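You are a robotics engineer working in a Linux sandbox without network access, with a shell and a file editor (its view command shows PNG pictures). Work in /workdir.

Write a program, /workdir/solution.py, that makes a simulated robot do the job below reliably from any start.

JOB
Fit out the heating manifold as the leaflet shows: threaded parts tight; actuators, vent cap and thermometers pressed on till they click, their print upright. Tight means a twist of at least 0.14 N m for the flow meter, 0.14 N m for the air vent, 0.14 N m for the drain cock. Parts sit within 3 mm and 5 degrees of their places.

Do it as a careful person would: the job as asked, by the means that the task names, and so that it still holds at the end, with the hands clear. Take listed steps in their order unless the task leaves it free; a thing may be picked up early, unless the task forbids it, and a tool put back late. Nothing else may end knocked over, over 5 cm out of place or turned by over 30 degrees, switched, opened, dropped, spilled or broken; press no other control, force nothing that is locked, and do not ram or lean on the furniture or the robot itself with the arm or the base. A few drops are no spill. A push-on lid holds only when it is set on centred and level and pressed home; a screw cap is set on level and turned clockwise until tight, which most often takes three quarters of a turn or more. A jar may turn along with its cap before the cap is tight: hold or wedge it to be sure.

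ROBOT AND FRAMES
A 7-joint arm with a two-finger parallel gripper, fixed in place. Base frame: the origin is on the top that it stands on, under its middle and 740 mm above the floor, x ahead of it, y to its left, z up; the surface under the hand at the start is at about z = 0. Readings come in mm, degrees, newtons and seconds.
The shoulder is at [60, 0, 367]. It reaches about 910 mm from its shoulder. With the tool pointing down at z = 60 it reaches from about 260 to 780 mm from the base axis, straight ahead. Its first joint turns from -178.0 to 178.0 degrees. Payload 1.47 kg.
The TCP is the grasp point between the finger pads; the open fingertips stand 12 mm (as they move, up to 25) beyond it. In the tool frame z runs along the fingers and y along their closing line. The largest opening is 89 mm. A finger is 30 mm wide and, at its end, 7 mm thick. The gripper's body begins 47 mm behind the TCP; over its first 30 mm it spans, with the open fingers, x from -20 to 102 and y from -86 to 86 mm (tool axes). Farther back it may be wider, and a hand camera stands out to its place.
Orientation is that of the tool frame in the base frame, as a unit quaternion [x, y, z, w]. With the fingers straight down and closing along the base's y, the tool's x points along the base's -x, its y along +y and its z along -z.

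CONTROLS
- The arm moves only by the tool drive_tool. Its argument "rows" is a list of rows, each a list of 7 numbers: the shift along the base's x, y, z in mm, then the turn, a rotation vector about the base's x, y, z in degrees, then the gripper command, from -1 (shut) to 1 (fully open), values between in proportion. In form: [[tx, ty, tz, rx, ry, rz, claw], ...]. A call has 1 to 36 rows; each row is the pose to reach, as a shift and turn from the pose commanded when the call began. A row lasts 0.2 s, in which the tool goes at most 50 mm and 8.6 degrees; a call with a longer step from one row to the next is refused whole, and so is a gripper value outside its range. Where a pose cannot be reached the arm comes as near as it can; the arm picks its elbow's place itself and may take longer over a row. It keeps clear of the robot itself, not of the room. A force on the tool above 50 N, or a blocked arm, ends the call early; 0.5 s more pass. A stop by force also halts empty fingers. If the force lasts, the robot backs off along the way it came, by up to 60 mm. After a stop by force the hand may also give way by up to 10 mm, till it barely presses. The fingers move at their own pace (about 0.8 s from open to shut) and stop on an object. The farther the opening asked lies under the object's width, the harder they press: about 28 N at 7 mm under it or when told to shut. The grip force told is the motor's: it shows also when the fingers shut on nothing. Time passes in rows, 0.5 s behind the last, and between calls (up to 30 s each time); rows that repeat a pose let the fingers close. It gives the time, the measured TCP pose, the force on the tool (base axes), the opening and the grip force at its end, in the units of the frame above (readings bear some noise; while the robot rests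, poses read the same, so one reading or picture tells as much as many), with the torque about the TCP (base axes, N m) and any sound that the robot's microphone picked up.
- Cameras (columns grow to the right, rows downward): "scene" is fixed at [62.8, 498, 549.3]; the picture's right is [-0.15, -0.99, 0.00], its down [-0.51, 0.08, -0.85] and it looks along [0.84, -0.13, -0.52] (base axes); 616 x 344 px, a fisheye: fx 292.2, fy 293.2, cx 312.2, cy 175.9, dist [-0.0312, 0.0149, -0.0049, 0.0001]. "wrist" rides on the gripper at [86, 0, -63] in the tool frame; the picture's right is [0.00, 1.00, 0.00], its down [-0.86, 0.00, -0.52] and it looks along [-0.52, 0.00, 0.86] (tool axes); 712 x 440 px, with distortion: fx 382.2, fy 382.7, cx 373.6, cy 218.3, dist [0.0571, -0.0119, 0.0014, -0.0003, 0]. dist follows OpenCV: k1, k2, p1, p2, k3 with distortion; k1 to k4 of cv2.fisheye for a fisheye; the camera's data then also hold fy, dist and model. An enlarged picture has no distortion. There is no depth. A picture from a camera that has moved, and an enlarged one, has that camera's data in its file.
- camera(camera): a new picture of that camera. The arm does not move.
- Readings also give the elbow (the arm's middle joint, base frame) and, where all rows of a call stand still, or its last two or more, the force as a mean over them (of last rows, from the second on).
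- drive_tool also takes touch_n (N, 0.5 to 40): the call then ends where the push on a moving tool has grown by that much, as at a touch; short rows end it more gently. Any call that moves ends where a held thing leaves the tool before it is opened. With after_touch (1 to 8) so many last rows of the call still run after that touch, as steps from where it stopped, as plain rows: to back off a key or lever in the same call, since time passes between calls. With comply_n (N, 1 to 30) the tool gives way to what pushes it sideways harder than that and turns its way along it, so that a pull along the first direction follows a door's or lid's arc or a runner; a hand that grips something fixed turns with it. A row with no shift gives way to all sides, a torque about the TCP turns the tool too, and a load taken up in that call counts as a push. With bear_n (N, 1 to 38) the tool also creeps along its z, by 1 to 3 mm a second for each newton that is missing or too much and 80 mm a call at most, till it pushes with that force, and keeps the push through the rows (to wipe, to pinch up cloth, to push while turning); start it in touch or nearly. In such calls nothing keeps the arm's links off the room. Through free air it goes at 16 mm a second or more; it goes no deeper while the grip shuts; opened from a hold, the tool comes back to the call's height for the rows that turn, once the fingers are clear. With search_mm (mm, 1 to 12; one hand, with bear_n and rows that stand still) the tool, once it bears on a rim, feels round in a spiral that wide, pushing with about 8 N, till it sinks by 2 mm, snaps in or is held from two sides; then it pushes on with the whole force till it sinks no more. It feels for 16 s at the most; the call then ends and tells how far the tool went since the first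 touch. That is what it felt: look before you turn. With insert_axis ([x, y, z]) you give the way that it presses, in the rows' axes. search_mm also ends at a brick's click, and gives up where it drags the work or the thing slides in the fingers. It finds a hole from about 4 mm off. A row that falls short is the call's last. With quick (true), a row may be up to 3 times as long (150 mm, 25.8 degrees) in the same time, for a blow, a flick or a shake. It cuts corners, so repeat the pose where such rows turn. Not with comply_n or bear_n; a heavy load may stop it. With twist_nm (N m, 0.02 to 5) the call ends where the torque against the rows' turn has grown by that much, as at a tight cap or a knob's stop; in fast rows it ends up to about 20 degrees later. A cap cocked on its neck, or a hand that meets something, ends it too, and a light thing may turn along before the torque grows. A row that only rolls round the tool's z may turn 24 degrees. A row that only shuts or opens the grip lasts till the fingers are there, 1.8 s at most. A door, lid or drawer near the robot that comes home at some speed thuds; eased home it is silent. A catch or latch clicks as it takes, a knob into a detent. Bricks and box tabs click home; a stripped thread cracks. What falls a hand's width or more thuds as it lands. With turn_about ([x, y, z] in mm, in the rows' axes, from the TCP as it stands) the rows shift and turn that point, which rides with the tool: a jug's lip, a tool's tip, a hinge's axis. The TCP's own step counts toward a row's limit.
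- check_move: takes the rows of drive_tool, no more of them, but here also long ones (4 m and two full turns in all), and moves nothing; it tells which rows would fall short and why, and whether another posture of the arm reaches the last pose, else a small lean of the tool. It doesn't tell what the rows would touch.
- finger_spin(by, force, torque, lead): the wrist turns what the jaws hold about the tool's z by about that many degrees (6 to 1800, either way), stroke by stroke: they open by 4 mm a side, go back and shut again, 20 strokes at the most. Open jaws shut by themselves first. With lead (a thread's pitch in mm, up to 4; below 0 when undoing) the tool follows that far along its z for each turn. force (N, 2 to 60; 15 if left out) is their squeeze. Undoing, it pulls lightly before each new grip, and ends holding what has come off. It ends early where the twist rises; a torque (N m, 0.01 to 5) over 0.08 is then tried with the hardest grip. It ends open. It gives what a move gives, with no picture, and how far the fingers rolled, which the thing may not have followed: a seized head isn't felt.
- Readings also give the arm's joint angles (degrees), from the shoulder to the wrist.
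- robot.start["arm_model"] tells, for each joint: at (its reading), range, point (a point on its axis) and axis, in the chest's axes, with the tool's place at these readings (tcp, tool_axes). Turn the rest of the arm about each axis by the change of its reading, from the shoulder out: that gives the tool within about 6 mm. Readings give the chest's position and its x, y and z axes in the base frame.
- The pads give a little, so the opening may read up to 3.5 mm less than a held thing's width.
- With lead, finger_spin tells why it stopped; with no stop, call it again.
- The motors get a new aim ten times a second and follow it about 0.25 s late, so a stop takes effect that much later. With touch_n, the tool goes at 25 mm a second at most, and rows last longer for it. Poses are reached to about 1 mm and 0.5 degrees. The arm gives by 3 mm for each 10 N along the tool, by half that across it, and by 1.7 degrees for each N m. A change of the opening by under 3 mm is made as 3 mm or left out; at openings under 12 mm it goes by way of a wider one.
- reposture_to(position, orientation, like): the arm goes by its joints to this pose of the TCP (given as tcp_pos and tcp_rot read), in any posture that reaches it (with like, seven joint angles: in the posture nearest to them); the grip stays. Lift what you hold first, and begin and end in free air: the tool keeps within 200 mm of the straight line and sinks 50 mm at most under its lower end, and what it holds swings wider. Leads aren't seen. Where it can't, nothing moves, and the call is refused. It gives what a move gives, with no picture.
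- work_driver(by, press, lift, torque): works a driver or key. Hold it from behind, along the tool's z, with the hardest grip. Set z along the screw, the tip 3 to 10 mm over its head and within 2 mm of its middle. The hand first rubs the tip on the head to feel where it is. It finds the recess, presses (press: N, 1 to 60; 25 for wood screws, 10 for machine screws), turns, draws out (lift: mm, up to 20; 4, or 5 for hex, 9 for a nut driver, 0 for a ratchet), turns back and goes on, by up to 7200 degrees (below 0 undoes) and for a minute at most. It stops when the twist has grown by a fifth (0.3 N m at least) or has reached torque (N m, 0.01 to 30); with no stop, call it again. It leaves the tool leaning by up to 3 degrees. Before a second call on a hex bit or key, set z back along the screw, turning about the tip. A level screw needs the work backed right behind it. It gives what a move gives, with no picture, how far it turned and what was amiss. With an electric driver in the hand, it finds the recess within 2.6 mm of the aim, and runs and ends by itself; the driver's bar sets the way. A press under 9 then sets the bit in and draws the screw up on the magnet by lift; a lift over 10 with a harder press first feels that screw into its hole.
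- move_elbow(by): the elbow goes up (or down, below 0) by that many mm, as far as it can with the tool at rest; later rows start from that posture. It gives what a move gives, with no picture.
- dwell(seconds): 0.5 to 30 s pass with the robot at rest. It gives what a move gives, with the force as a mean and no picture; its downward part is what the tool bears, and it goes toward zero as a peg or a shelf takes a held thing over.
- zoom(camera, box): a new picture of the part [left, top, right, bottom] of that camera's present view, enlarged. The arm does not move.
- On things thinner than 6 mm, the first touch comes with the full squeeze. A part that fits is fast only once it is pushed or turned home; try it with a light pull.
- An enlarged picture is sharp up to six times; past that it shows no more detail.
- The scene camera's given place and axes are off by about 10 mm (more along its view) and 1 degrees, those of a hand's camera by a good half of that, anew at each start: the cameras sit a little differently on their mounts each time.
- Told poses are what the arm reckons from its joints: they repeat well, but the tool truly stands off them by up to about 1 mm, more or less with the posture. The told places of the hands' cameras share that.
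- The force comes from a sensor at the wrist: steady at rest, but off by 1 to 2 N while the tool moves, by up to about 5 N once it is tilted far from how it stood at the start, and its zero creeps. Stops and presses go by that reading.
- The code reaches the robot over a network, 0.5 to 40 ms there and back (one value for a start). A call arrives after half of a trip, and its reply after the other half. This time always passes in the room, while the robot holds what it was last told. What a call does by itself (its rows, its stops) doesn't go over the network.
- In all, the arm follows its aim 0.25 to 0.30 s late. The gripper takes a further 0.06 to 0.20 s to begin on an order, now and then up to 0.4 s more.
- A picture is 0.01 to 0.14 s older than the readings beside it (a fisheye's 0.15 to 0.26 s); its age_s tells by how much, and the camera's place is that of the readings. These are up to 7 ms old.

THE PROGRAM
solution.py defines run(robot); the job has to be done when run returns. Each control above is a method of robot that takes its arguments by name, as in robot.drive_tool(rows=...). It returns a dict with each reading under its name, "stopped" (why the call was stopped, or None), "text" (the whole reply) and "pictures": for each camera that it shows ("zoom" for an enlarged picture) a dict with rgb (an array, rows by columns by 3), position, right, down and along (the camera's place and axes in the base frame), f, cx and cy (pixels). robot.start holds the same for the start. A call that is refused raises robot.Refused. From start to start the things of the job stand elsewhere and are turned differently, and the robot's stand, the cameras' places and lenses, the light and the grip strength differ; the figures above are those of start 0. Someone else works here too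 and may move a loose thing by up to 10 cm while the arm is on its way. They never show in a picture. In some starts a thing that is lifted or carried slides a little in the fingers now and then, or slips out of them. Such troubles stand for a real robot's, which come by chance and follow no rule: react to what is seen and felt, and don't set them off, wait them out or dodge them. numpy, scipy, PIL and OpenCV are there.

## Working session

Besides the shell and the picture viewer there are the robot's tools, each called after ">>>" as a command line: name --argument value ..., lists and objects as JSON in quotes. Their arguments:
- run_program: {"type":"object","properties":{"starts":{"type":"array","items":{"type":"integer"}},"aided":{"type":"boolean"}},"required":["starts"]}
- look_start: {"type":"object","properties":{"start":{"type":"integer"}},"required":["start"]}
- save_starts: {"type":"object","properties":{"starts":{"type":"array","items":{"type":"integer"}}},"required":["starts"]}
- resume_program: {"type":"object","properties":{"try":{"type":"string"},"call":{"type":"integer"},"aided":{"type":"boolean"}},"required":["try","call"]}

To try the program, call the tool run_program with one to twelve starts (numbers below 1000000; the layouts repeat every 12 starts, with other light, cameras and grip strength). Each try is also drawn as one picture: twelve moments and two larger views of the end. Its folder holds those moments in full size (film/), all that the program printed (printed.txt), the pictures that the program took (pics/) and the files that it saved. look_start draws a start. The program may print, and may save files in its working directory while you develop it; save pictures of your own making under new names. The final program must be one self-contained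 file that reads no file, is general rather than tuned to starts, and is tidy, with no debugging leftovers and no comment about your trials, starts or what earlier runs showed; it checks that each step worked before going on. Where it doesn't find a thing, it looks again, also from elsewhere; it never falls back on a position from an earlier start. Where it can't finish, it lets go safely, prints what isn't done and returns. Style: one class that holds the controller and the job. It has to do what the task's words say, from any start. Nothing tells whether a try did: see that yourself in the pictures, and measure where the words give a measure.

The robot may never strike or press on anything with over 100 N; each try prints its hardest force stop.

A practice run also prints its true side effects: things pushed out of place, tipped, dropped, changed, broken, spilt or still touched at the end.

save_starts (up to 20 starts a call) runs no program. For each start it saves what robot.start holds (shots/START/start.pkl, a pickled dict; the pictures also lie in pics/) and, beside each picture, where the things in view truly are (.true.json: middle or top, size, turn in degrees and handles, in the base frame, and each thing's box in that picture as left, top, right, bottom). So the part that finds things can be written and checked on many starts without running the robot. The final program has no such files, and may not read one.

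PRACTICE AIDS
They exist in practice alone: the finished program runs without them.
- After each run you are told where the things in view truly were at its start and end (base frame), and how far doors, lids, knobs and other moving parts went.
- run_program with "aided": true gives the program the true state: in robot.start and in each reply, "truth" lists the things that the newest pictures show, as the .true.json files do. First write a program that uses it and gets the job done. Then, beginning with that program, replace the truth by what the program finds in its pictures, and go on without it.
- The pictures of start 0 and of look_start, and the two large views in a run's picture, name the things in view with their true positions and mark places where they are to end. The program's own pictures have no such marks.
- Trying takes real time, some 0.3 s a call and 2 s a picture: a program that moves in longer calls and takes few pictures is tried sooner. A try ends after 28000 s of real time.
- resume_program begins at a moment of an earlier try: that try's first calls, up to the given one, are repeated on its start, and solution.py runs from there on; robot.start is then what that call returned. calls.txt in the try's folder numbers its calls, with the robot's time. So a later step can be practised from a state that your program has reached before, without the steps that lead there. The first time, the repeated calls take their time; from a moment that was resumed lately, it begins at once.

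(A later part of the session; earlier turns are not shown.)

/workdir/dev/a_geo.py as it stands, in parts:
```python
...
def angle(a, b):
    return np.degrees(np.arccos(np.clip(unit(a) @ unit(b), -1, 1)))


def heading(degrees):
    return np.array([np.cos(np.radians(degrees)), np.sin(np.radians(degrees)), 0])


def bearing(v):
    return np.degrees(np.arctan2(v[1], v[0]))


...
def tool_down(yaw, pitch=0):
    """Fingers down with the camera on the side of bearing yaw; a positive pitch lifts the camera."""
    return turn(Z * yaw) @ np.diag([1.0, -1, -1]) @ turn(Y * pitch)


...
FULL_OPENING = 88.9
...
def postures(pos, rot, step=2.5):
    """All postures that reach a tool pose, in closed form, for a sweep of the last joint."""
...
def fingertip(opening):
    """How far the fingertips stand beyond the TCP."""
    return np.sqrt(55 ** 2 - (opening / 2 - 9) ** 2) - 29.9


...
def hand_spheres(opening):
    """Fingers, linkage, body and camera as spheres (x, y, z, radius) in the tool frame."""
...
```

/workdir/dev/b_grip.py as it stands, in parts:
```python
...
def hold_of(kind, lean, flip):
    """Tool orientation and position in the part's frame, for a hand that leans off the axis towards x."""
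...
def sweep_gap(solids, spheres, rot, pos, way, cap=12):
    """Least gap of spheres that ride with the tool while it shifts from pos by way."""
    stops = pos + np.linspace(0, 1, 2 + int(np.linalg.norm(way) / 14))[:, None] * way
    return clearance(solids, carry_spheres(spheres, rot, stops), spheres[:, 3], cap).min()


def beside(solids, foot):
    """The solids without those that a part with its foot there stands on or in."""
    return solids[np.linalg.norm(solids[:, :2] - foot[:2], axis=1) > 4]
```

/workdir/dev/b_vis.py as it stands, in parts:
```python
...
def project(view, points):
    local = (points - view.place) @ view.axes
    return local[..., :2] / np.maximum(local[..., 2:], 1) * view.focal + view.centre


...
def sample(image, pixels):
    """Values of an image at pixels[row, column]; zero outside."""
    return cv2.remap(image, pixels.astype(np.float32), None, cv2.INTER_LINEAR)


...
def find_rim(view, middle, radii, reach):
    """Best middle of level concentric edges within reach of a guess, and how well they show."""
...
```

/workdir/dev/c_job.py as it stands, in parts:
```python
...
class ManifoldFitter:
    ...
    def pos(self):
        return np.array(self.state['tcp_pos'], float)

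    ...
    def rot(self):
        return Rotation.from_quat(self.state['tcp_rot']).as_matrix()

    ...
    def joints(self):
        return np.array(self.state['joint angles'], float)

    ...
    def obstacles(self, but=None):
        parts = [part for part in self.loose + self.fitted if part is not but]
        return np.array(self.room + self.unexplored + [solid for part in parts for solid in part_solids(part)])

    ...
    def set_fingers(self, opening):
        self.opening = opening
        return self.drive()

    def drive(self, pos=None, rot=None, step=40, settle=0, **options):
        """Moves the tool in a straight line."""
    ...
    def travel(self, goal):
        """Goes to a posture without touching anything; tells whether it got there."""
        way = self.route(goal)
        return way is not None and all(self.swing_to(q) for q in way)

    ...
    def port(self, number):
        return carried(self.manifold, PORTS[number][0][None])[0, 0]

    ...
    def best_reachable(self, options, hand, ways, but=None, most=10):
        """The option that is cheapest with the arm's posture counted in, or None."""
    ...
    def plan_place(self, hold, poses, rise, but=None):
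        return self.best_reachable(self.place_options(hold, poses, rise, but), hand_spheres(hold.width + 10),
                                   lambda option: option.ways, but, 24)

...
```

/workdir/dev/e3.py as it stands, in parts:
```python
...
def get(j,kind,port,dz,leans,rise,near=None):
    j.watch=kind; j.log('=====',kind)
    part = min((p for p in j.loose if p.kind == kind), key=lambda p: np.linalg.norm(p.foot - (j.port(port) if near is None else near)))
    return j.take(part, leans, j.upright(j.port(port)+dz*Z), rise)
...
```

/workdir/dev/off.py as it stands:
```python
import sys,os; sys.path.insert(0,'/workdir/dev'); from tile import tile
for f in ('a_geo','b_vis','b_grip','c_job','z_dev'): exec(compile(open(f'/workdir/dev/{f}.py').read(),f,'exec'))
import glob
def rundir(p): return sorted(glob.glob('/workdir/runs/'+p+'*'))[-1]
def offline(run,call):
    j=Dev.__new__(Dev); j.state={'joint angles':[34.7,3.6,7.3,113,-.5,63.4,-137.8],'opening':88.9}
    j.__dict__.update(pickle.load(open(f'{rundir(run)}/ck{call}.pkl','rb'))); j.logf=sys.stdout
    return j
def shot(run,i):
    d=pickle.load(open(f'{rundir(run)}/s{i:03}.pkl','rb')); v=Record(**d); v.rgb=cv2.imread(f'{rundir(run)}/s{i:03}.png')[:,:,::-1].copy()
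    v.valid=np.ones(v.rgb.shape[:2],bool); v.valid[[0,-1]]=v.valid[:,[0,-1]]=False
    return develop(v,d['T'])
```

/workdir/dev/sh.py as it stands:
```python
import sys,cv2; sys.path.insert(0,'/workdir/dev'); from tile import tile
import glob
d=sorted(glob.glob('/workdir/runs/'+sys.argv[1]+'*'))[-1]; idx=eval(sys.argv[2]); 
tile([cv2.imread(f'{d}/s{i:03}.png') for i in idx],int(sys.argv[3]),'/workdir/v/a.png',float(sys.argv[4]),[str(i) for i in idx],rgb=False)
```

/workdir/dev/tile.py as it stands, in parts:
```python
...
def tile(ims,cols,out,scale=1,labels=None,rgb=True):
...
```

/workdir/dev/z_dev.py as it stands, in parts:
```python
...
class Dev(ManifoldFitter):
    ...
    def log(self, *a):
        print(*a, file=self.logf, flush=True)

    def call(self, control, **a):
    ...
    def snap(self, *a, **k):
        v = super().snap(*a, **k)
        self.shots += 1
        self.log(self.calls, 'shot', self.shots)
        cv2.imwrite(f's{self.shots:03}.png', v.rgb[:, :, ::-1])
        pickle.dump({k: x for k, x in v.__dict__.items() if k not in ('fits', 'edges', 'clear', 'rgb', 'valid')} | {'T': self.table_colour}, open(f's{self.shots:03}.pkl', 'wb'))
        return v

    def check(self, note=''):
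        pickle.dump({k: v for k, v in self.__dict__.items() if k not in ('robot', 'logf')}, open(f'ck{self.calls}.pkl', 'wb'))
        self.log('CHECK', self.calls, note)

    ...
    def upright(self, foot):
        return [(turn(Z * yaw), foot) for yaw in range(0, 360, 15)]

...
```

```bash
cd /workdir && sed -i 's/^    if not on or/    if " shot " in l: continue\n    l=re.sub(r"size: \\[[^\\]]*\\]|.size.: \\[[^\\]]*\\],","",l)\n    if not on or/' lg && ./lg 022
```

```text
===== press red thermometer
179 t=338 drive {n: 1 [0 0 0 0 0 0 -1]} p [314.2 320.1 144.8] F [0.1 -0.2 0.4] T [0.02 0 0.01] w 0.0 g 22.5 |
expect [313.5 320. 116.4]
181 t=341 drive {touch_n: 3 n: 10 [-0.5 0 -37.7 -0.3 -0.2 0 -1]} p [312.9 320. 116.3] F [0.2 -0.2 0.9] T [0.03 0.02 0.01] w 0.0 g 22.4 | stopped in row 10: touch; stopped in row 10: touch;
182 t=343 drive {bear_n: 12 n: 7 [0 0 0 0 0 0 -1]} p [312.9 320.4 116.1] F [-2.9 -3.7 12.9] T [-0.21 0.18 0.01] w 0.0 g 22.1 |
 TRUE {centre: [314 320 77] yaw: -109 tilt: 1 foot_top_z: [63 92]}
184 t=345 drive {bear_n: 20 n: 7 [0 0 0 0 0 0 -1]} p [312.8 320.8 115.9] F [-4.9 -6 20.2] T [-0.31 0.24 0] w 0.0 g 22.1 |
 TRUE {centre: [314 320 77] yaw: -109 tilt: 1 foot_top_z: [62 92]}
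186 t=347 drive {bear_n: 28 n: 7 [0 0 0 0 0 0 -1]} p [312.6 320.4 111.3] F [-7.5 -9.3 28.1] T [-0.33 0.25 0] w 0.0 g 21.7 | heard: snap
 TRUE {centre: [314 320 73] yaw: -109 tilt: 0 foot_top_z: [58 87]}
188 t=349 drive {bear_n: 36 n: 7 [0 0 0 0 0 0 -1]} p [312.6 320.4 111.3] F [-9.7 -12 35.6] T [-0.35 0.25 -0.01] w 0.0 g 21.9 |
 TRUE {centre: [314 320 73] yaw: -109 tilt: 0 foot_top_z: [58 87]}
190 t=350 drive {n: 2 [0 0 50 0 0 0 -1]} p [313.3 319.6 146.7] F [0.2 0.2 0.3] T [-0.03 0.02 0.01] w 0.0 g 22.4 |
 TRUE {centre: [314 320 73] yaw: -109 tilt: 0 foot_top_z: [58 87]}
CHECK 191 pressed
===== press actuator
192 t=351 drive {n: 1 [0 0 0 0 0 0 -1]} p [313.4 319.6 146.4] F [0.1 -0.2 0.2] T [0.03 0.01 0.01] w 0.0 g 22.8 |
expect [217.8 199.7 147.4]
194 t=355 drive {touch_n: 3 n: 10 [0.4 0.3 -38 0 0.2 0 -1]} p [217.9 200. 146.5] F [-0.3 -0.4 2.1] T [-0.01 0 0.02] w 0.0 g 22.1 | stopped in row 10: touch; stopped in row 10: touch;
195 t=357 drive {bear_n: 15 n: 7 [0 0 0 0 0 0 -1]} p [219.3 202. 146.1] F [-0.9 -1.3 12.7] T [-0.14 0.05 0] w 0.0 g 21.9 |
 TRUE {centre: [220 203 95] yaw: 150 tilt: 5 foot_top_z: [66 123]}
197 t=359 drive {bear_n: 22 n: 7 [0 0 0 0 0 0 -1]} p [220.4 203.3 146. ] F [-2.8 -3.6 22.8] T [-0.14 0.07 0.01] w 0.0 g 22.1 |
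 TRUE {centre: [220 203 95] yaw: 150 tilt: 7 foot_top_z: [65 124]}
199 t=362 drive {bear_n: 29 n: 7 [0 0 0 0 0 0 -1]} p [221.2 203.6 145.8] F [-3.8 -4.3 28.1] T [-0.22 0.18 0.01] w 0.0 g 22.4 |
 TRUE {centre: [221 203 94] yaw: 150 tilt: 8 foot_top_z: [64 124]}
201 t=364 drive {bear_n: 36 n: 7 [0 0 0 0 0 0 -1]} p [221.1 204.2 145.4] F [-4 -5.7 35.5] T [-0.31 0.21 0.01] w 0.0 g 22.2 |
 TRUE {centre: [221 204 94] yaw: 150 tilt: 9 foot_top_z: [64 124]}
203 t=365 drive {n: 2 [0 0 50 0 0 0 -1]} p [218.3 199.7 180.6] F [0.3 0.2 0.5] T [-0.04 0.02 0.01] w 0.0 g 22.2 |
 TRUE {centre: [220 202 94] yaw: 150 tilt: 6 foot_top_z: [65 123]}
CHECK 204 pressed
===== valve insert
plan 0 0 109.45396951552252 [ 7.4 14.4 -0.1 174.6 -0.2 -9. -22.5] [ 0. 0. 40.6]
205 t=366 drive {n: 1 [0 0 0 0 0 0 -0.2]} p [218.1 199.9 180.9] F [0.2 0.3 0.2] T [-0.04 0.02 0.01] w 36.1 g 0.0 |
 TRUE {centre: [280 31 15] yaw: 87 tilt: 0 foot_top_z: [0 29]}
seen [280.7 28.5 14.5] -> [277.8 30.4 14.5] [ 0. 0. 100.] [ 0. 0. 100.] 0.6375301382635946 0.7719637437519914
209 t=371 drive {n: 1 [-2.5 1.7 -27.9 -0.3 -0.2 -0.3 -0.2]} p [278.1 30.3 82.6] F [-0.2 0.2 0.4] T [-0.03 -0.03 0] w 36.1 g 0.2 |
210 t=373 drive {touch_n: 6 n: 6 [-0.3 0.1 -42 0.6 0 0.2 -0.2]} p [278.2 30.4 40.6] F [-0.1 0.1 0.4] T [0 -0.05 0.01] w 36.1 g 0.1 |
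211 t=375 drive {n: 1 [0 0 0 0 0 0 -1]} p [277.7 30.2 40.6] F [-0.2 0.4 0.3] T [-0.04 -0.03 0.02] w 21.6 g 28.2 |
212 t=376 drive {n: 4 [0 0 70 0 0 0 -1]} p [277.5 30.5 110.9] F [-0.1 0.4 -0.3] T [-0.06 -0.02 0] w 21.6 g 28.4 |
215 t=381 drive {n: 1 [0.4 0.3 0 0 0.3 -0.1 -1]} p [217.9 260.4 124.6] F [-0.2 -0.2 -0.2] T [0.02 -0.03 0] w 21.6 g 27.7 |
 TRUE {centre: [218 262 99] yaw: 147 tilt: 0 foot_top_z: [84 113]}
final [217.6 259.7 99.6]
217 t=383 drive {touch_n: 3 n: 10 [-0.3 -0.7 -28 -0.2 -0.2 -0.1 -1]} p [217.7 260. 112.1] F [-0.1 -0.6 0.2] T [-0.03 -0.03 0.02] w 21.6 g 27.8 | stopped in row 7: touch; stopped in row 7: touch;
 TRUE {centre: [218 262 86] yaw: 147 tilt: 0 foot_top_z: [71 100]}
CHECK 218 touch
219 t=385 drive {bear_n: 12 comply_n: 2 n: 7 [0 0 0 0 0 0 -1]} p [218. 258.7 110.7] F [-1.6 -1 10.4] T [0.01 0.04 0.01] w 21.6 g 27.4 |
 TRUE {centre: [218 261 85] yaw: 147 tilt: 0 foot_top_z: [70 99]}
221 t=387 drive {bear_n: 20 comply_n: 2 n: 7 [0 0 0 0 0 0 -1]} p [217.5 258. 105. ] F [0.1 -1.8 14.9] T [-0.04 -0.03 -0.01] w 21.6 g 28.0 |
 TRUE {centre: [218 260 79] yaw: 147 tilt: 0 foot_top_z: [64 93]}
223 t=388 drive {n: 1 [0 0 0 0 0 0 -0.3]} p [217.5 258. 104.9] F [-0.1 -0.1 0.4] T [0.02 -0.03 0.01] w 31.7 g 0.0 |
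224 t=390 drive {n: 4 [0 0 50 0 0 0 -0.3]} p [215.2 255. 148.1] F [-0.3 0 0.2] T [-0.01 -0.05 0.01] w 31.7 g 0.0 |
 TRUE {centre: [218 260 79] yaw: 147 tilt: 0 foot_top_z: [64 93]}
CHECK 225 done
===== press valve insert
226 t=391 drive {n: 1 [0 0 0 0 0 0 -0.8]} p [215.4 254.9 148.9] F [-0.1 -0.1 -0.1] T [0.02 -0.02 0.01] w 9.2 g 0.0 |
expect [217.6 259.7 112.9]
228 t=395 drive {touch_n: 3 n: 10 [0.2 -0.2 -38.1 0.1 -0.1 0 -0.8]} p [217.8 259.5 114.5] F [-0.5 -0.3 1.1] T [0.01 -0.09 0] w 9.2 g 0.2 | stopped in row 10: touch; stopped in row 10: touch;
229 t=396 drive {bear_n: 20 n: 7 [0 0 0 0 0 0 -0.8]} p [218.3 260.4 113.1] F [-4 -5.1 20.1] T [-0.22 0.1 0] w 9.7 g 0.9 |
 TRUE {centre: [218 261 77] yaw: 147 tilt: 3 foot_top_z: [62 93]}
231 t=399 drive {bear_n: 28 n: 7 [0 0 0 0 0 0 -0.8]} p [218.6 260.6 107.3] F [0.1 0.4 1] T [-0.03 0 0] w 7.9 g 0.1 | stopped in row 7: the force on the tool passed its limit at 52 N (the readings are from after the stop); the commanded pose is now the measured one stops so far: 1 the hardest at 52 N stopped in row 7: the force o
 TRUE {centre: [218 260 72] yaw: 147 tilt: 0 foot_top_z: [57 86]}
233 t=401 drive {bear_n: 36 n: 7 [0 0 0 0 0 0 -0.8]} p [218.8 260.6 107. ] F [-3.9 -10.9 34.6] T [-0.23 0.13 0.06] w 8.4 g 0.8 | stops so far: 1 the hardest at 52 N
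 TRUE {centre: [218 260 71] yaw: 147 tilt: 0 foot_top_z: [57 86]}
235 t=402 drive {n: 2 [0 0 50 0 0 0 -0.8]} p [218.1 259.9 144.8] F [-0.2 0 0] T [-0.02 -0.02 0.01] w 7.9 g 0.1 | stops so far: 1 the hardest at 52 N
 TRUE {centre: [218 260 72] yaw: 147 tilt: 0 foot_top_z: [57 86]}
CHECK 236 pressed
```

```bash
cd /workdir && cat >> dev/e3h.py <<'E'
def push(j,force,floor):
    zero=np.array(j.state['wrist_force']); total=np.zeros(3); prof=[]
    claw=float(np.clip(2 * j.opening / FULL_OPENING - 1, -1, 1))
    for _ in range(30):
        f=np.array(j.state['wrist_force'])-zero
        shift=np.r_[0.1*f[:2],-np.clip((force-f[2])*0.3,0.5,2)]; total+=shift
        r=j.robot.drive_tool(rows=[[*shift.tolist(),0,0,0,claw]]); j.state=r; j.calls+=1
        f=np.array(j.state['wrist_force'])-zero
        prof.append(f"{j.pos[2]:.1f}:{f[2]:.0f}({f[0]:.0f},{f[1]:.0f})"+('SNAP' if 'heard' in r['text'] else '')+('STOP' if r['stopped'] else ''))
        if 'heard' in r['text']: j.log({k:v for k,v in r.items() if k in ('heard','sound','sounds')}, list(r))
        if f[2]>force-1.5 or j.pos[2]<floor or r['stopped']: break
    for k in range(0,len(prof),14): j.log('   ',' '.join(prof[k:k+14]))
    j.call('drive_tool',rows=[[*(-total*[1,1,0]+Z*0.36*f[2]).tolist(),0,0,0,claw]])
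def seat(j,kind,port,dz,rise,force,yaws=range(0,360,15)):
    foot=j.port(port)+dz*Z; j.watch=kind
    o=j.plan_place(j.held,j.upright(foot),rise)
    assert j.travel(o.postures[1])
    j.drive(o.pos + Z * rise, o.rot); j.snap(foot + Z * 30, 110)
    j.log('final', o.pos)
    j.drive(o.pos - 3 * Z, o.rot, step=3, touch_n=3); j.snap(foot + Z * 30, 110); j.check('touch')
    if force: push(j,force,o.pos[2]-5)
    j.set_fingers(j.held.width + 10); j.held = None
    j.drive(j.pos + o.ways[1], step=15); j.snap(foot + Z * 20, 110)
    j.fitted.append(Record(kind=kind, foot=foot, axis=Z)); j.check('done')
def above(j,port,z,opening):
    at=j.port(port)*[1,1,0]+Z*z
    j.set_fingers(opening)
    opts=[Record(pos=at+Z*8,rot=tool_down(y),cost=0) for y in range(0,360,30)]
    opts=[o for o in opts if sweep_gap(beside(j.obstacles(),at),hand_spheres(opening),o.rot,at,Z*30)>4]
    o=j.best_reachable(opts,hand_spheres(opening),lambda o:[Z*40])
    assert j.travel(o.postures[1])
    j.log('expect',at)
    return at,o
def press(j,kind,port,top,opening,force):
    j.watch=kind; j.log('===== press',kind)
    at,o=above(j,port,top+fingertip(opening),opening)
    j.drive(at-5*Z,o.rot,step=4,touch_n=3)
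    push(j,force,0)
    j.drive(j.pos+Z*50); j.snap(at-30*Z, 90); j.check('pressed')
def spin(j,kind,port,bys):
    h=hold_of(kind,0,0)
    at,o=above(j,port,69-4.5+h.pos[2],h.width+10)
    j.drive(at,o.rot,step=5,touch_n=5)
    j.log('yaw',bearing(j.rot[:,0]),j.joints)
    for by in bys:
        r=j.call('finger_spin',by=by,lead=1.5,torque=0.2,force=15)
        j.log('yaw',bearing(j.rot[:,0]),j.joints[6],angle(j.rot[:,2],-Z))
        if r['stopped']: break
    j.log(list(r))
    j.opening=j.state['opening']
    j.drive(j.pos+Z*60); j.snap(at-20*Z, 110); j.check('spun')
E
cat dev/e3h.py - > dev/e3.py <<'E'
def run(robot):
    j=Dev(robot,('022_start11',236))
    get(j,'actuator',8,-5,(35,45,55,65),30,np.array([348,-137,0]))
    seat(j,'actuator',8,-7,30,12)
    press(j,'actuator',8,117,0,38)
    get(j,'air vent',0,-4.5,(35,45,55,65,75),25)
    seat(j,'air vent',0,-4.5,25,0)
    spin(j,'air vent',0,(50,90,130,360,360,360,360))
    j.fitted[-1].foot-=5*Z
    get(j,'vent cap',0,46,(0,),20)
    seat(j,'vent cap',0,46,20,16)
    press(j,'vent cap',0,131,0,38)
E
./m e3
```

```text
(no output)
```

>>> resume_program --try "022_start11" --call 236 --aided true

```text
start 11: the program ran to its end; ended at 646 s after 114 calls; force stops 1, the hardest at 52 N; side effects: none; picture: runs/023_start11/film.png
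truly, at the start (base frame, mm): lock ring middle [177.0, 496.0, 7.0], turned 39.0 degrees; valve insert middle [349.0, 241.0, 15.0], turned 70.0 degrees; lock ring middle [231.0, 699.0, 7.0], turned -74.0 degrees; valve insert middle [280.0, 31.0, 15.0], turned 87.0 degrees; lock ring middle [132.0, 430.0, 7.0], turned 149.0 degrees; valve insert middle [178.0, -273.0, 15.0], turned -117.0 degrees; flow meter middle [31.0, 377.0, 11.0], turned 8.0 degrees; valve actuator middle [499.0, -115.0, 20.0], turned 79.0 degrees; flow meter middle [416.0, 366.0, 11.0], turned 3.0 degrees; valve actuator middle [278.0, -263.0, 20.0], turned 116.0 degrees; flow meter middle [96.0, 678.0, 11.0], turned -42.0 degrees; valve actuator middle [348.0, -137.0, 20.0], turned -63.0 degrees; red thermometer middle [109.0, -228.0, 15.0], turned -154.0 degrees; blue thermometer middle [357.0, 20.0, 15.0], turned -147.0 degrees; air vent middle [420.0, 473.0, 17.0], turned 1.0 degrees; vent cap middle [59.0, 514.0, 7.0], turned -28.0 degrees
truly, at the end (base frame, mm): lock ring middle [177.0, 496.0, 7.0], turned 39.0 degrees; valve insert middle [349.0, 241.0, 15.0], turned 70.0 degrees; lock ring middle [231.0, 699.0, 7.0], turned -74.0 degrees; lock ring middle [314.0, 141.0, 83.0], turned 103.0 degrees; flow meter middle [31.0, 377.0, 11.0], turned 8.0 degrees; flow meter middle [416.0, 366.0, 11.0], turned 3.0 degrees; valve actuator middle [220.0, 202.0, 94.0], turned 150.0 degrees; flow meter middle [314.0, 140.0, 90.0], turned 30.0 degrees; valve actuator middle [218.0, 260.0, 89.0], turned 60.0 degrees; red thermometer middle [314.0, 320.0, 73.0], turned -109.0 degrees; blue thermometer middle [357.0, 20.0, 15.0], turned -147.0 degrees; air vent middle [314.0, 80.0, 91.0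], turned -88.0 degrees; vent cap middle [314.0, 80.0, 121.0], turned -89.0 degrees; drain cock middle [496.0, 549.0, 14.0], turned -80.0 degrees; insert holder middle [226.0, -100.0, 8.0], turned -90.0 degrees; leaflet middle [555.0, 200.0, 133.0], turned -90.0 degrees
```

```bash
cd /workdir && sed -i 's/^    if " shot " in l: continue/    if " shot " in l: continue\n    l=re.sub(r"stops so far: . the hardest at \\d+ N|stops so far: ., the hardest at \\d+ N|T \\[[^\\]]*\\]|g \\d+.\\d \\|","",l)/' lg && ./lg 023; tail -4 runs/023*/printed.txt
```

```text
===== actuator
plan 45 0 147.28086993450412 [ 20.9 54. -0. 157.7 59.6 -54.8 40. ] [11.3 0. 49.3]
237 t=404 drive {n: 1 [0 0 0 0 0 0 0.2]} p [218.2 260.1 145. ] F [0.2 -0.2 0.7] w 53.2
238 t=406 repos {} p [382.4 201.8 170.3] F [0.8 -0.8 0.4] w 53.2
239 t=408 repos {} p [317.4 -76.4 210.4] F [-0.6 -1.3 1.1] w 53.2
240 t=409 repos {} p [317.2 -75.5 80.8] F [-0.6 -1 1.2] w 53.2
 TRUE {centre: [348 -137 20] yaw: -63 tilt: 90 foot_top_z: [0 40]}
seen [ 347.8 -141.3 20. ] -> [ 347.3 -137. 20. ] [-42. 90.8 0. ] [-44.7 89.4 0. ] 0.5728750702133752 0.6536665768266906
242 t=411 drive {n: 1 [6.6 -14.5 -19.8 0.1 0 1.8 0.2]} p [323.9 -90.2 60.7] F [-0.5 -1 1] w 53.2
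243 t=413 drive {touch_n: 6 n: 6 [13.2 -26.4 -29.4 0.2 -0.1 0 0.2]} p [ 337.7 -116.8 31.2] F [-0.4 -0.7 0.8] w 53.2
244 t=415 drive {n: 1 [0 0 0 0 0 0 -1]} p [ 337.7 -116.7 31.3] F [-0.6 -0.9 1.1] w 40.0
245 t=416 drive {n: 4 [0 0 70 0 0 0 -1]} p [ 336.8 -116.7 101.5] F [-0.7 -0.9 0] w 40.0
246 t=419 repos {} p [ 336.7 -116.6 321.4] F [-0.7 -1.2 0.1] w 40.0
247 t=421 repos {} p [536.8 130.3 354. ] F [0.9 -1.1 -0.1] w 40.0
247 reposture_to {} REFUSED it found no way there; nothing moved [ 28.7 -10.1 2.1 140.3 93.5 -13.5 -43.7] [ 38.7 -4.5 1.6 128.9 60.9 28.7 -28.1] [451. 390. 370.]
248 t=423 repos {} p [525.6 280.7 371.7] F [0.8 -1 -0.2] w 40.0
249 t=424 repos {} p [451.2 389.2 370. ] F [0.4 -0.2 -0.2] w 40.0
250 t=426 repos {} p [269.3 407.7 334.4] F [-1 0.3 0] w 40.0
251 t=427 repos {} p [223.9 268.8 365.4] F [-1.7 -0.4 0] w 40.0
252 t=429 repos {} p [223.1 270.1 145.9] F [-1.2 -0.6 0.2] w 40.0
253 t=430 drive {n: 1 [0.2 -0.6 -0.6 -0.2 -0.1 -0.1 -1]} p [223.7 268.7 144.6] F [-1.5 -0.5 0.5] w 40.0
 TRUE {centre: [218 259 121] yaw: 60 tilt: 1 foot_top_z: [94 148]}
final [223.3 269.5 115.3]
255 t=433 drive {touch_n: 3 n: 11 [-0.4 0.8 -32.3 -0.2 -0.1 -0.1 -1]} p [223.2 269.7 112.9] F [-1.7 -0.3 1.3] w 40.0
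 TRUE {centre: [218 260 90] yaw: 60 tilt: 0 foot_top_z: [63 116]}
CHECK 256 touch
 112.8:6(-1,-1) 112.7:10(-1,-2) 112.7:12(-1,-1)
260 t=436 drive {n: 1 [0.1 0.2 4.4 0 0 0 -1]} p [223.4 269.2 112.9] F [-1.8 -0.3 2] w 40.0
261 t=437 drive {n: 1 [0 0 0 0 0 0 0.1]} p [222.3 269.6 112.7] F [-1.8 -0.4 1] w 49.9
262 t=438 drive {n: 4 [17.7 30.6 35.4 0 0 0 0.1]} p [240.6 300.3 148.6] F [-1.8 -0.1 1.1] w 49.9
 TRUE {centre: [218 260 90] yaw: 60 tilt: 0 foot_top_z: [63 116]}
CHECK 263 done
===== press actuator
264 t=440 drive {n: 1 [0 0 0 0 0 0 -1]} p [240.5 300.2 148.4] F [-1.8 -0.6 1.3] w 0.0
265 t=442 repos {} p [217.5 259.6 189.4] F [-0.2 0.1 0.1] w 0.0
expect [217.6 259.7 141.4]
266 t=445 drive {touch_n: 3 n: 14 [0.1 0.1 -53 -0.1 0.1 -0.1 -1]} p [217.8 259.3 140.4] F [-0.1 0.1 1.4] w 0.0 stopped in row 14: touch; stopped in row 14: touch;
{heard: snap} [stopped text clock tcp_pos tcp_rot wrist_force torque opening finger_force joint angles elbow "joints allow a turn about the tools z of" chest position chest axes heard stops so far truth pictures]
 140.3:5(-1,-2) 140.2:9(-2,-2) 139.8:14(-2,-3) 139.3:19(-4,-6)SNAP 139.2:24(-2,-9) 139.1:29(-6,-8) 139.1:33(-4,-9) 139.1:35(-3,-8) 139.1:36(-4,-7) 139.1:35(-3,-5) 139.1:38(-4,-6)
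278 t=454 drive {n: 1 [3 5.8 13.5 0 0 0 -1]} p [217.8 259.5 139.3] F [-1.9 -3.2 10.2] w 0.0
279 t=455 drive {n: 2 [0 0 50 0 0 0 -1]} p [217.2 259.1 185.9] F [-0.3 0 0.2] w 0.0
 TRUE {centre: [218 260 89] yaw: 60 tilt: 0 foot_top_z: [62 115]}
CHECK 280 pressed
===== air vent
plan 75 0 174.57144853883148 [ 60.9 58.4 -6. 77.2 -4.5 54.2 140. ] [15.9 0. 50.3]
281 t=457 drive {n: 1 [0 0 0 0 0 0 0.1]} p [217.4 259.5 185.9] F [-0.1 -0.2 0.3] w 48.0
282 t=461 repos {} p [416.6 506. 101.9] F [-0.4 -0.2 0.6] w 48.0
 TRUE {centre: [420 473 17] yaw: 1 tilt: 88 foot_top_z: [-5 38]}
seen [422.6 472.2 16.9] -> [420.3 473.2 16.9] [-17.8 98.3 3.5] [-19.4 98. 3.5] 0.9890302237817796 0.49880994247917926
284 t=462 drive {n: 1 [-1.7 -5.7 -27.6 0.1 -0.2 0.7 0.1]} p [414.3 499.6 73.4] F [-0.4 -0.1 0.2] w 48.0
285 t=464 drive {touch_n: 6 n: 6 [2.5 -8.5 -40 0.2 0.2 0.2 0.1]} p [417.8 491.4 34.7] F [-0.4 -0.3 0.7] w 48.0
286 t=466 drive {n: 1 [0 0 0 0 0 0 -1]} p [417.7 491.5 34.8] F [-0.4 -0.5 0.8] w 34.3
287 t=467 drive {n: 4 [0 0 70 0 0 0 -1]} p [417. 490.9 103.3] F [-0.2 -0.4 -1.7] w 34.3
288 t=469 repos {} p [417.1 490.6 322.5] F [-0.1 -0.3 -0.9] w 34.3
289 t=471 repos {} p [421. 158.7 326.2] F [-1.1 0.6 -0.3] w 34.3
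290 t=472 repos {} p [313.5 64.6 359.5] F [-0.1 -0.6 0.1] w 34.3
291 t=474 repos {} p [314.3 64.1 139.4] F [-0.1 -0.7 0.1] w 34.3
292 t=475 drive {n: 1 [-0.2 0 0.4 0 -0.2 0.1 -1]} p [313.8 64.2 140.4] F [-0.3 -0.6 0.1] w 34.3
 TRUE {centre: [313 82 121] yaw: -79 tilt: 2 foot_top_z: [89 153]}
final [314.1 64.1 114.8]
294 t=478 drive {touch_n: 3 n: 10 [0.3 -0.1 -28.6 0.2 0.3 0 -1]} p [314.1 63.7 117.1] F [-1.7 -1.8 -0.1] w 34.1 stopped in row 10: touch; stopped in row 10: touch;
 TRUE {centre: [314 81 97] yaw: -79 tilt: 0 foot_top_z: [66 129]}
CHECK 295 touch
296 t=479 drive {n: 1 [0 0 0 0 0 0 0]} p [314.2 64. 117.6] F [-0.2 -0.7 1.2] w 44.4
297 t=480 drive {n: 4 [0 -48.3 12.9 0 0 0 0]} p [313.9 15.4 130.5] F [-0.4 -0.7 1.6] w 44.4
 TRUE {centre: [314 80 96] yaw: -79 tilt: 0 foot_top_z: [65 128]}
CHECK 298 done
299 t=481 drive {n: 1 [0 0 0 0 0 0 0]} p [314. 15.8 130.3] F [-0.2 -0.7 1.5] w 44.4
300 t=482 repos {} p [313.8 15.9 190.2] F [-0.1 -0.5 1.4] w 44.4
301 t=484 repos {} p [313.8 80.5 235.3] F [0 -0.2 0.1] w 44.4
302 t=485 repos {} p [313.6 80. 174.4] F [-0.1 -0.1 0.5] w 44.4
expect [314.1 80. 127. ]
303 t=488 drive {touch_n: 5 n: 10 [0.5 0 -47.4 -0.1 -0.3 0.1 0]} p [314.7 80.2 128.1] F [-0.2 -0.3 0.4] w 44.4
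yaw -0.11436268148414115 [ 17.2 -11.7 0.4 170.1 -0.2 21.4 17.9]
304 t=494 finge {by: 50 lead: 1.5 torque: 0.2 force: 15} p [314.5 79.4 127.9] F [-0.3 0.2 0.5] w 51.3 fingers rolled: 50.0 strokes: 1
yaw -49.69411453073637 64.4 0.3242672344385421
305 t=501 finge {by: 90 lead: 1.5 torque: 0.2 force: 15} p [313.6 79.7 127.5] F [-0.3 0 0.4] w 51.3 fingers rolled: 90.0 strokes: 2
yaw -140.0134166263702 146.8 0.5727915188058386
306 t=523 finge {by: 130 lead: 1.5 torque: 0.2 force: 15} p [314. 80.2 127.5] F [-0.2 -0.2 0.5] w 51.7 fingers rolled: 130.0 strokes: 2
yaw -150.0928010184254 155.7 0.36241986125210446
307 t=551 finge {by: 360 lead: 1.5 torque: 0.2 force: 15} p [313.5 79.7 125.6] F [-0.6 -0.2 0.5] w 51.7 fingers rolled: 360.0 strokes: 3
yaw -150.34332963430836 155.2 0.45822062145786835
308 t=579 finge {by: 360 lead: 1.5 torque: 0.2 force: 15} p [313.6 79.5 124. ] F [-0.2 -0.1 0.6] w 51.7 fingers rolled: 360.0 strokes: 3
yaw -150.09284191817116 154.8 0.11460756699998885
309 t=603 finge {by: 360 lead: 1.5 torque: 0.2 force: 15} p [313.8 79.7 123.7] F [-0.1 0.1 0.3] w 51.7 the twist at the wrist rose to the torque asked for fingers rolled: 86.0 strokes: 3 stopped: the twist at the wrist rose to the torque asked for
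yaw -14.931063189858795 27.3 0.8338226128432558
[stopped text clock tcp_pos tcp_rot wrist_force mean force torque opening finger_force joint angles elbow chest position chest axes stops so far fingers rolled strokes truth pictures]
310 t=604 drive {n: 2 [0 0 60 0 0 0 0.2]} p [313.3 79.9 184.1] F [-0.2 0.1 0.3] w 51.7
 TRUE {centre: [314 80 91] yaw: -88 tilt: 0 foot_top_z: [59 122]}
CHECK 311 spun
===== vent cap
plan 0 0 88.2419931938173 [ 90.5 40. -0.2 116.1 0.3 23.9 15. ] [ 0. 0. 29.1]
312 t=606 drive {n: 1 [0 0 0 0 0 0 -0.3]} p [313.4 79.9 184.1] F [-0.4 0.1 0.4] w 28.4
313 t=609 repos {} p [287.1 326.8 175.5] F [-0.3 0 0.9] w 28.4
314 t=610 repos {} p [ 57.4 513.7 99.5] F [-0.4 0.3 0.7] w 28.4
 TRUE {centre: [59 514 7] yaw: -28 tilt: 0 foot_top_z: [0 14]}
seen [ 57.8 514. 7. ] -> [ 59.2 513. 7. ] [ 0. 0. 100.] [ 0. 0. 100.] 0.271888808448716 0.7753197966539637
316 t=611 drive {n: 1 [1.8 -0.7 -28.4 0 0.2 0 -0.3]} p [ 60.1 513.3 71.7] F [-0.2 0.6 0.7] w 28.4
317 t=614 drive {touch_n: 6 n: 6 [-0.9 -0.3 -42.6 -0.1 0.1 0 -0.3]} p [ 58.4 513.1 28. ] F [-0.3 0.3 0.5] w 28.4
318 t=616 drive {n: 1 [0 0 0 0 0 0 -1]} p [ 59.1 513.1 28. ] F [-0.3 0.2 0.6] w 15.2
319 t=617 drive {n: 4 [0 0 70 0 0 0 -1]} p [ 58.9 512.6 98.5] F [-0.3 0.1 0.2] w 15.2
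320 t=619 repos {} p [294.4 320.8 159.5] F [-0.4 0.1 0.6] w 15.2
321 t=621 repos {} p [313.2 80.5 164.1] F [-0.4 0.5 0.5] w 15.2
322 t=622 drive {n: 1 [0.9 -0.5 0 -0.2 0.3 0.1 -1]} p [315. 79.6 164.1] F [-0.3 0.5 0.3] w 15.2
 TRUE {centre: [316 80 143] yaw: -87 tilt: 0 foot_top_z: [136 151]}
final [314.1 80. 144.1]
324 t=624 drive {touch_n: 3 n: 8 [-0.9 0.4 -23 0.1 -0.1 -0.2 -1]} p [313.9 79.5 148.7] F [-0.3 0.3 0.6] w 15.2 stopped in row 7: touch; stopped in row 7: touch;
 TRUE {centre: [315 80 128] yaw: -87 tilt: 1 foot_top_z: [121 135]}
CHECK 325 touch
 148.4:5(-3,-0) 145.1:-1(0,0) 143.2:2(-1,-0) 143.1:6(-2,-1) 143.0:12(-5,-1) 143.0:16(-6,-2)
332 t=630 drive {n: 1 [1.2 0.2 5.6 0 0 0 -1]} p [313.5 79.9 143.2] F [-3.1 0.7 2.3] w 15.2
333 t=631 drive {n: 1 [0 0 0 0 0 0 -0.4]} p [314.5 79.1 143.4] F [-0.3 0.1 0.3] w 25.3
334 t=632 drive {n: 4 [0 0 50 0 0 0 -0.4]} p [314.3 79.7 193. ] F [-0.2 0.5 0.2] w 25.3
 TRUE {centre: [314 80 123] yaw: -89 tilt: 0 foot_top_z: [116 130]}
CHECK 335 done
===== press vent cap
336 t=634 drive {n: 1 [0 0 0 0 0 0 -1]} p [314.3 79.8 192.9] F [-0.3 0.3 0.6] w 0.0
337 t=635 repos {} p [314.5 79.8 203.9] F [-0.1 0.1 0.5] w 0.0
expect [314.1 80. 155.4]
338 t=638 drive {touch_n: 3 n: 14 [-0.4 0.2 -53.5 0.1 0 -0.3 -1]} p [313.8 80. 153.8] F [-0.3 0.2 1.7] w 0.0 stopped in row 14: touch; stopped in row 14: touch;
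{heard: snap} [stopped text clock tcp_pos tcp_rot wrist_force torque opening finger_force joint angles elbow "joints allow a turn about the tools z of" chest position chest axes heard stops so far truth pictures]
 153.7:4(-2,-0) 153.5:10(-3,-2) 153.4:15(-4,-1) 153.3:20(-7,-2) 153.2:23(-6,-3) 152.2:26(-8,-2)SNAP 152.2:30(-8,-3) 152.1:38(-11,-2)
347 t=645 drive {n: 1 [3.8 1.3 13.8 0 0 0 -1]} p [313.9 80.3 152.6] F [-1.6 -0.3 4.6] w 0.0
348 t=646 drive {n: 2 [0 0 50 0 0 0 -1]} p [313.4 80.2 201.8] F [-0.1 0.5 0.8] w 0.0
 TRUE {centre: [314 80 121] yaw: -89 tilt: 0 foot_top_z: [114 128]}
CHECK 349 pressed
```

```bash
cd /workdir
grep -h "shot" runs/023*/log.txt | tr '\n' ';'; python3 dev/sh.py 023 "[57,58,61,62,65,66,67,69]" 4 0.5; ls runs/023*/s*.png | tr '\n' ' ' | sed 's/runs.023_start11.//g'
```

```text
241 shot 66;254 shot 67;256 shot 68;263 shot 69;280 shot 70;283 shot 71;293 shot 72;295 shot 73;298 shot 74;311 shot 75;315 shot 76;323 shot 77;325 shot 78;335 shot 79;349 shot 80;s066.png s067.png s068.png s069.png s070.png s071.png s072.png s073.png s074.png s075.png s076.png s077.png s078.png s079.png s080.png [ WARN:0@0.009] global loadsave.cpp:275 findDecoder imread_('/workdir/runs/023_start11/s057.png'): can't open/read file: check file path/integrity
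[ WARN:0@0.009] global loadsave.cpp:275 findDecoder imread_('/workdir/runs/023_start11/s058.png'): can't open/read file: check file path/integrity
[ WARN:0@0.009] global loadsave.cpp:275 findDecoder imread_('/workdir/runs/023_start11/s061.png'): can't open/read file: check file path/integrity
[ WARN:0@0.009] global loadsave.cpp:275 findDecoder imread_('/workdir/runs/023_start11/s062.png'): can't open/read file: check file path/integrity
[ WARN:0@0.010] global loadsave.cpp:275 findDecoder imread_('/workdir/runs/023_start11/s065.png'): can't open/read file: check file path/integrity
Traceback (most recent call last):
  File "/workdir/dev/sh.py", line 4, in <module>
    tile([cv2.imread(f'{d}/s{i:03}.png') for i in idx],int(sys.argv[3]),'/workdir/v/a.png',float(sys.argv[4]),[str(i) for i in idx],rgb=False)
    ~~~~^^^^^^^^^^^^^^^^^^^^^^^^^^^^^^^^^^^^^^^^^^^^^^^^^^^^^^^^^^^^^^^^^^^^^^^^^^^^^^^^^^^^^^^^^^^^^^^^^^^^^^^^^^^^^^^^^^^^^^^^^^^^^^^^^^^^^^
  File "/workdir/dev/tile.py", line 3, in tile
    ims=[cv2.resize(i,None,fx=scale,fy=scale,interpolation=cv2.INTER_AREA if scale<1 else cv2.INTER_CUBIC) if scale!=1 else i for i in ims]
         ~~~~~~~~~~^^^^^^^^^^^^^^^^^^^^^^^^^^^^^^^^^^^^^^^^^^^^^^^^^^^^^^^^^^^^^^^^^^^^^^^^^^^^^^^^^^^^^^^
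cv2.error: OpenCV(4.12.0) /io/opencv/modules/imgproc/src/resize.cpp:4208: error: (-215:Assertion failed) !ssize.empty() in function 'resize'
```

```bash
cd /workdir && python3 dev/sh.py 023 "[66,67,70,72,74,75,76,77,80]" 3 0.6
```

```text
(no output)
```

View /workdir/v/a.png

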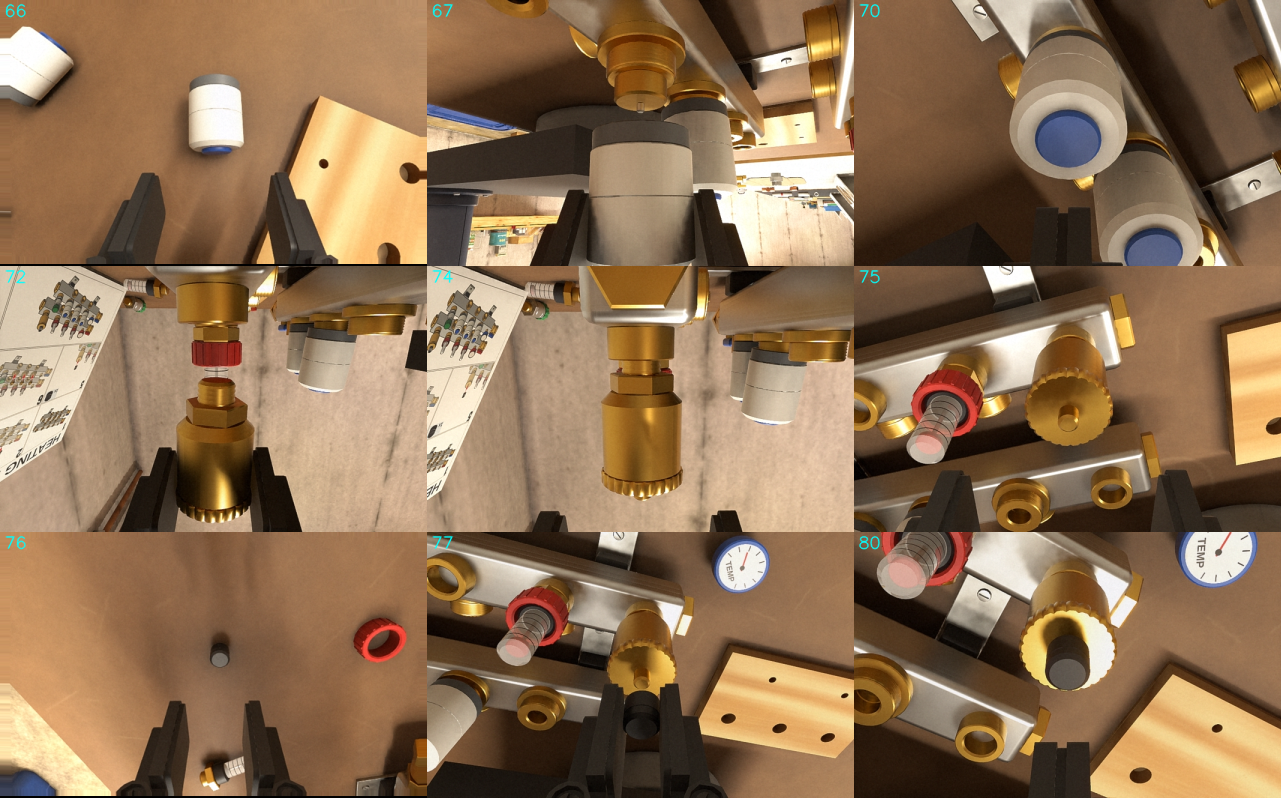

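```bash
cd /workdir && grep -h "shot" runs/022*/log.txt | tr '\n' ';'; cat > dev/t.py <<'E'
exec(open('/workdir/dev/off.py').read())
ims=[]
for run,i,top,yaw in (('021',45,91.5,-109),('022',50,87,-109),('021',40,114.5,-109)):
    v=shot(run,i)
    c,s=find_rim(v,np.array([314,320,top]),(16.5,18),3); print(c,s,v.focal)
    ex,ey=heading(yaw),heading(yaw+90)
    g=np.arange(-21,21.01,.1)
    pts=c+g[None,:,None]*ex-g[:,None,None]*ey
    im=sample(v.rgb,project(v,pts)).copy()
    for k in range(10,420,50): im[k,::8]=(0,255,0); im[::8,k]=(0,255,0)
    ims.append(im)
tile(ims,3,'/workdir/v/a.png',1)
E
python3 dev/t.py; ls runs/00[2-7]*/pics | head -60 | tr '\n' ' '; ls runs/00[2-7]*/*.png | tr '\n' ' '
```

```text
183 shot 46;185 shot 47;187 shot 48;189 shot 49;191 shot 50;196 shot 51;198 shot 52;200 shot 53;202 shot 54;204 shot 55;208 shot 56;216 shot 57;218 shot 58;220 shot 59;222 shot 60;225 shot 61;230 shot 62;232 shot 63;234 shot 64;236 shot 65;[312.7 317.7  91.5] 0.46910899480579005 [763.3 763.3]
[313.2 319.3  87. ] 0.373269480695115 [741.2 741.2]
[313.1 318.  114.5] 0.415551124741928 [646.7 646.7]
runs/002_start1/pics: 000_scene.json 000_scene.png 000_wrist.json 000_wrist.png  runs/003_start11/pics: 000_scene.json 000_scene.png 000_wrist.json 000_wrist.png 001_zoom.json 001_zoom.png 002_zoom.json 002_zoom.png 003_zoom.json 003_zoom.png 004_zoom.json 004_zoom.png 005_zoom.json 005_zoom.png 006_zoom.json 006_zoom.png 007_zoom.json 007_zoom.png 008_zoom.json 008_zoom.png 009_zoom.json 009_zoom.png  runs/004_start11/pics: 000_scene.json 000_scene.png 000_wrist.json 000_wrist.png 002_wrist.json 002_wrist.png 004_wrist.json 004_wrist.png 006_wrist.json 006_wrist.png 009_wrist.json 009_wrist.png 011_wrist.json 011_wrist.png 013_wrist.json 013_wrist.png 016_wrist.json 016_wrist.png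 017_scene.json 017_scene.png 022_scene.json 022_scene.png 023_zoom.json 023_zoom.png 024_wrist.json 024_wrist.png 027_scene.json 027_scene.png 028_zoom.json runs/003_start11/film.png runs/004_start11/film.png runs/005_start11/film.png runs/006_start11/film.png runs/007_start11/film.png 
```

View /workdir/v/a.png

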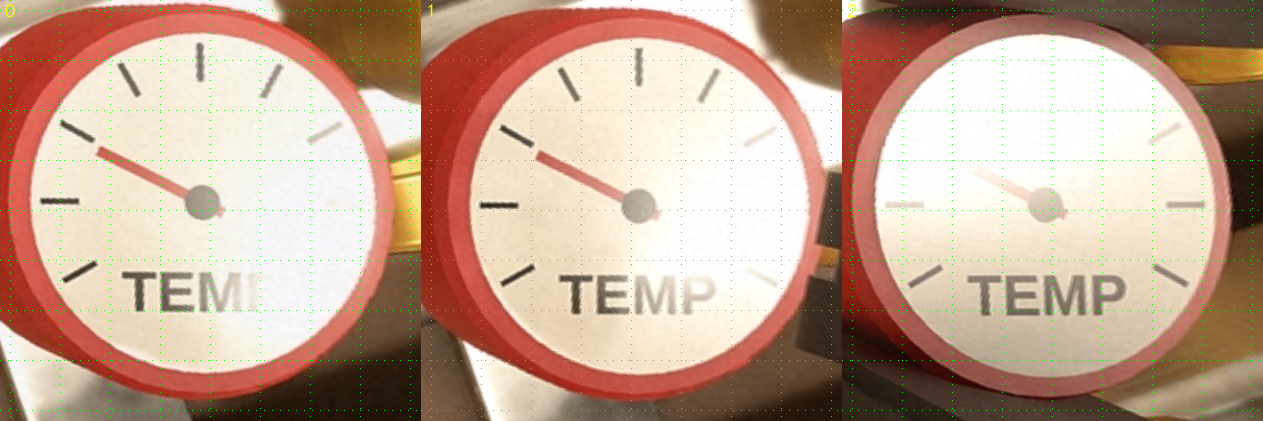

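```bash
cd /workdir && python3 - <<'E'
import glob,cv2,sys
sys.path.insert(0,'dev'); from tile import tile
f=sorted(glob.glob('runs/00[3-7]*/pics/*zoom.png')); print(len(f))
tile([cv2.resize(cv2.imread(x),(200,124)) for x in f][:48],8,'v/a.png',1,[x[5:8]+'/'+x[-12:-9] for x in f],rgb=False)
E
```

```text
65
```

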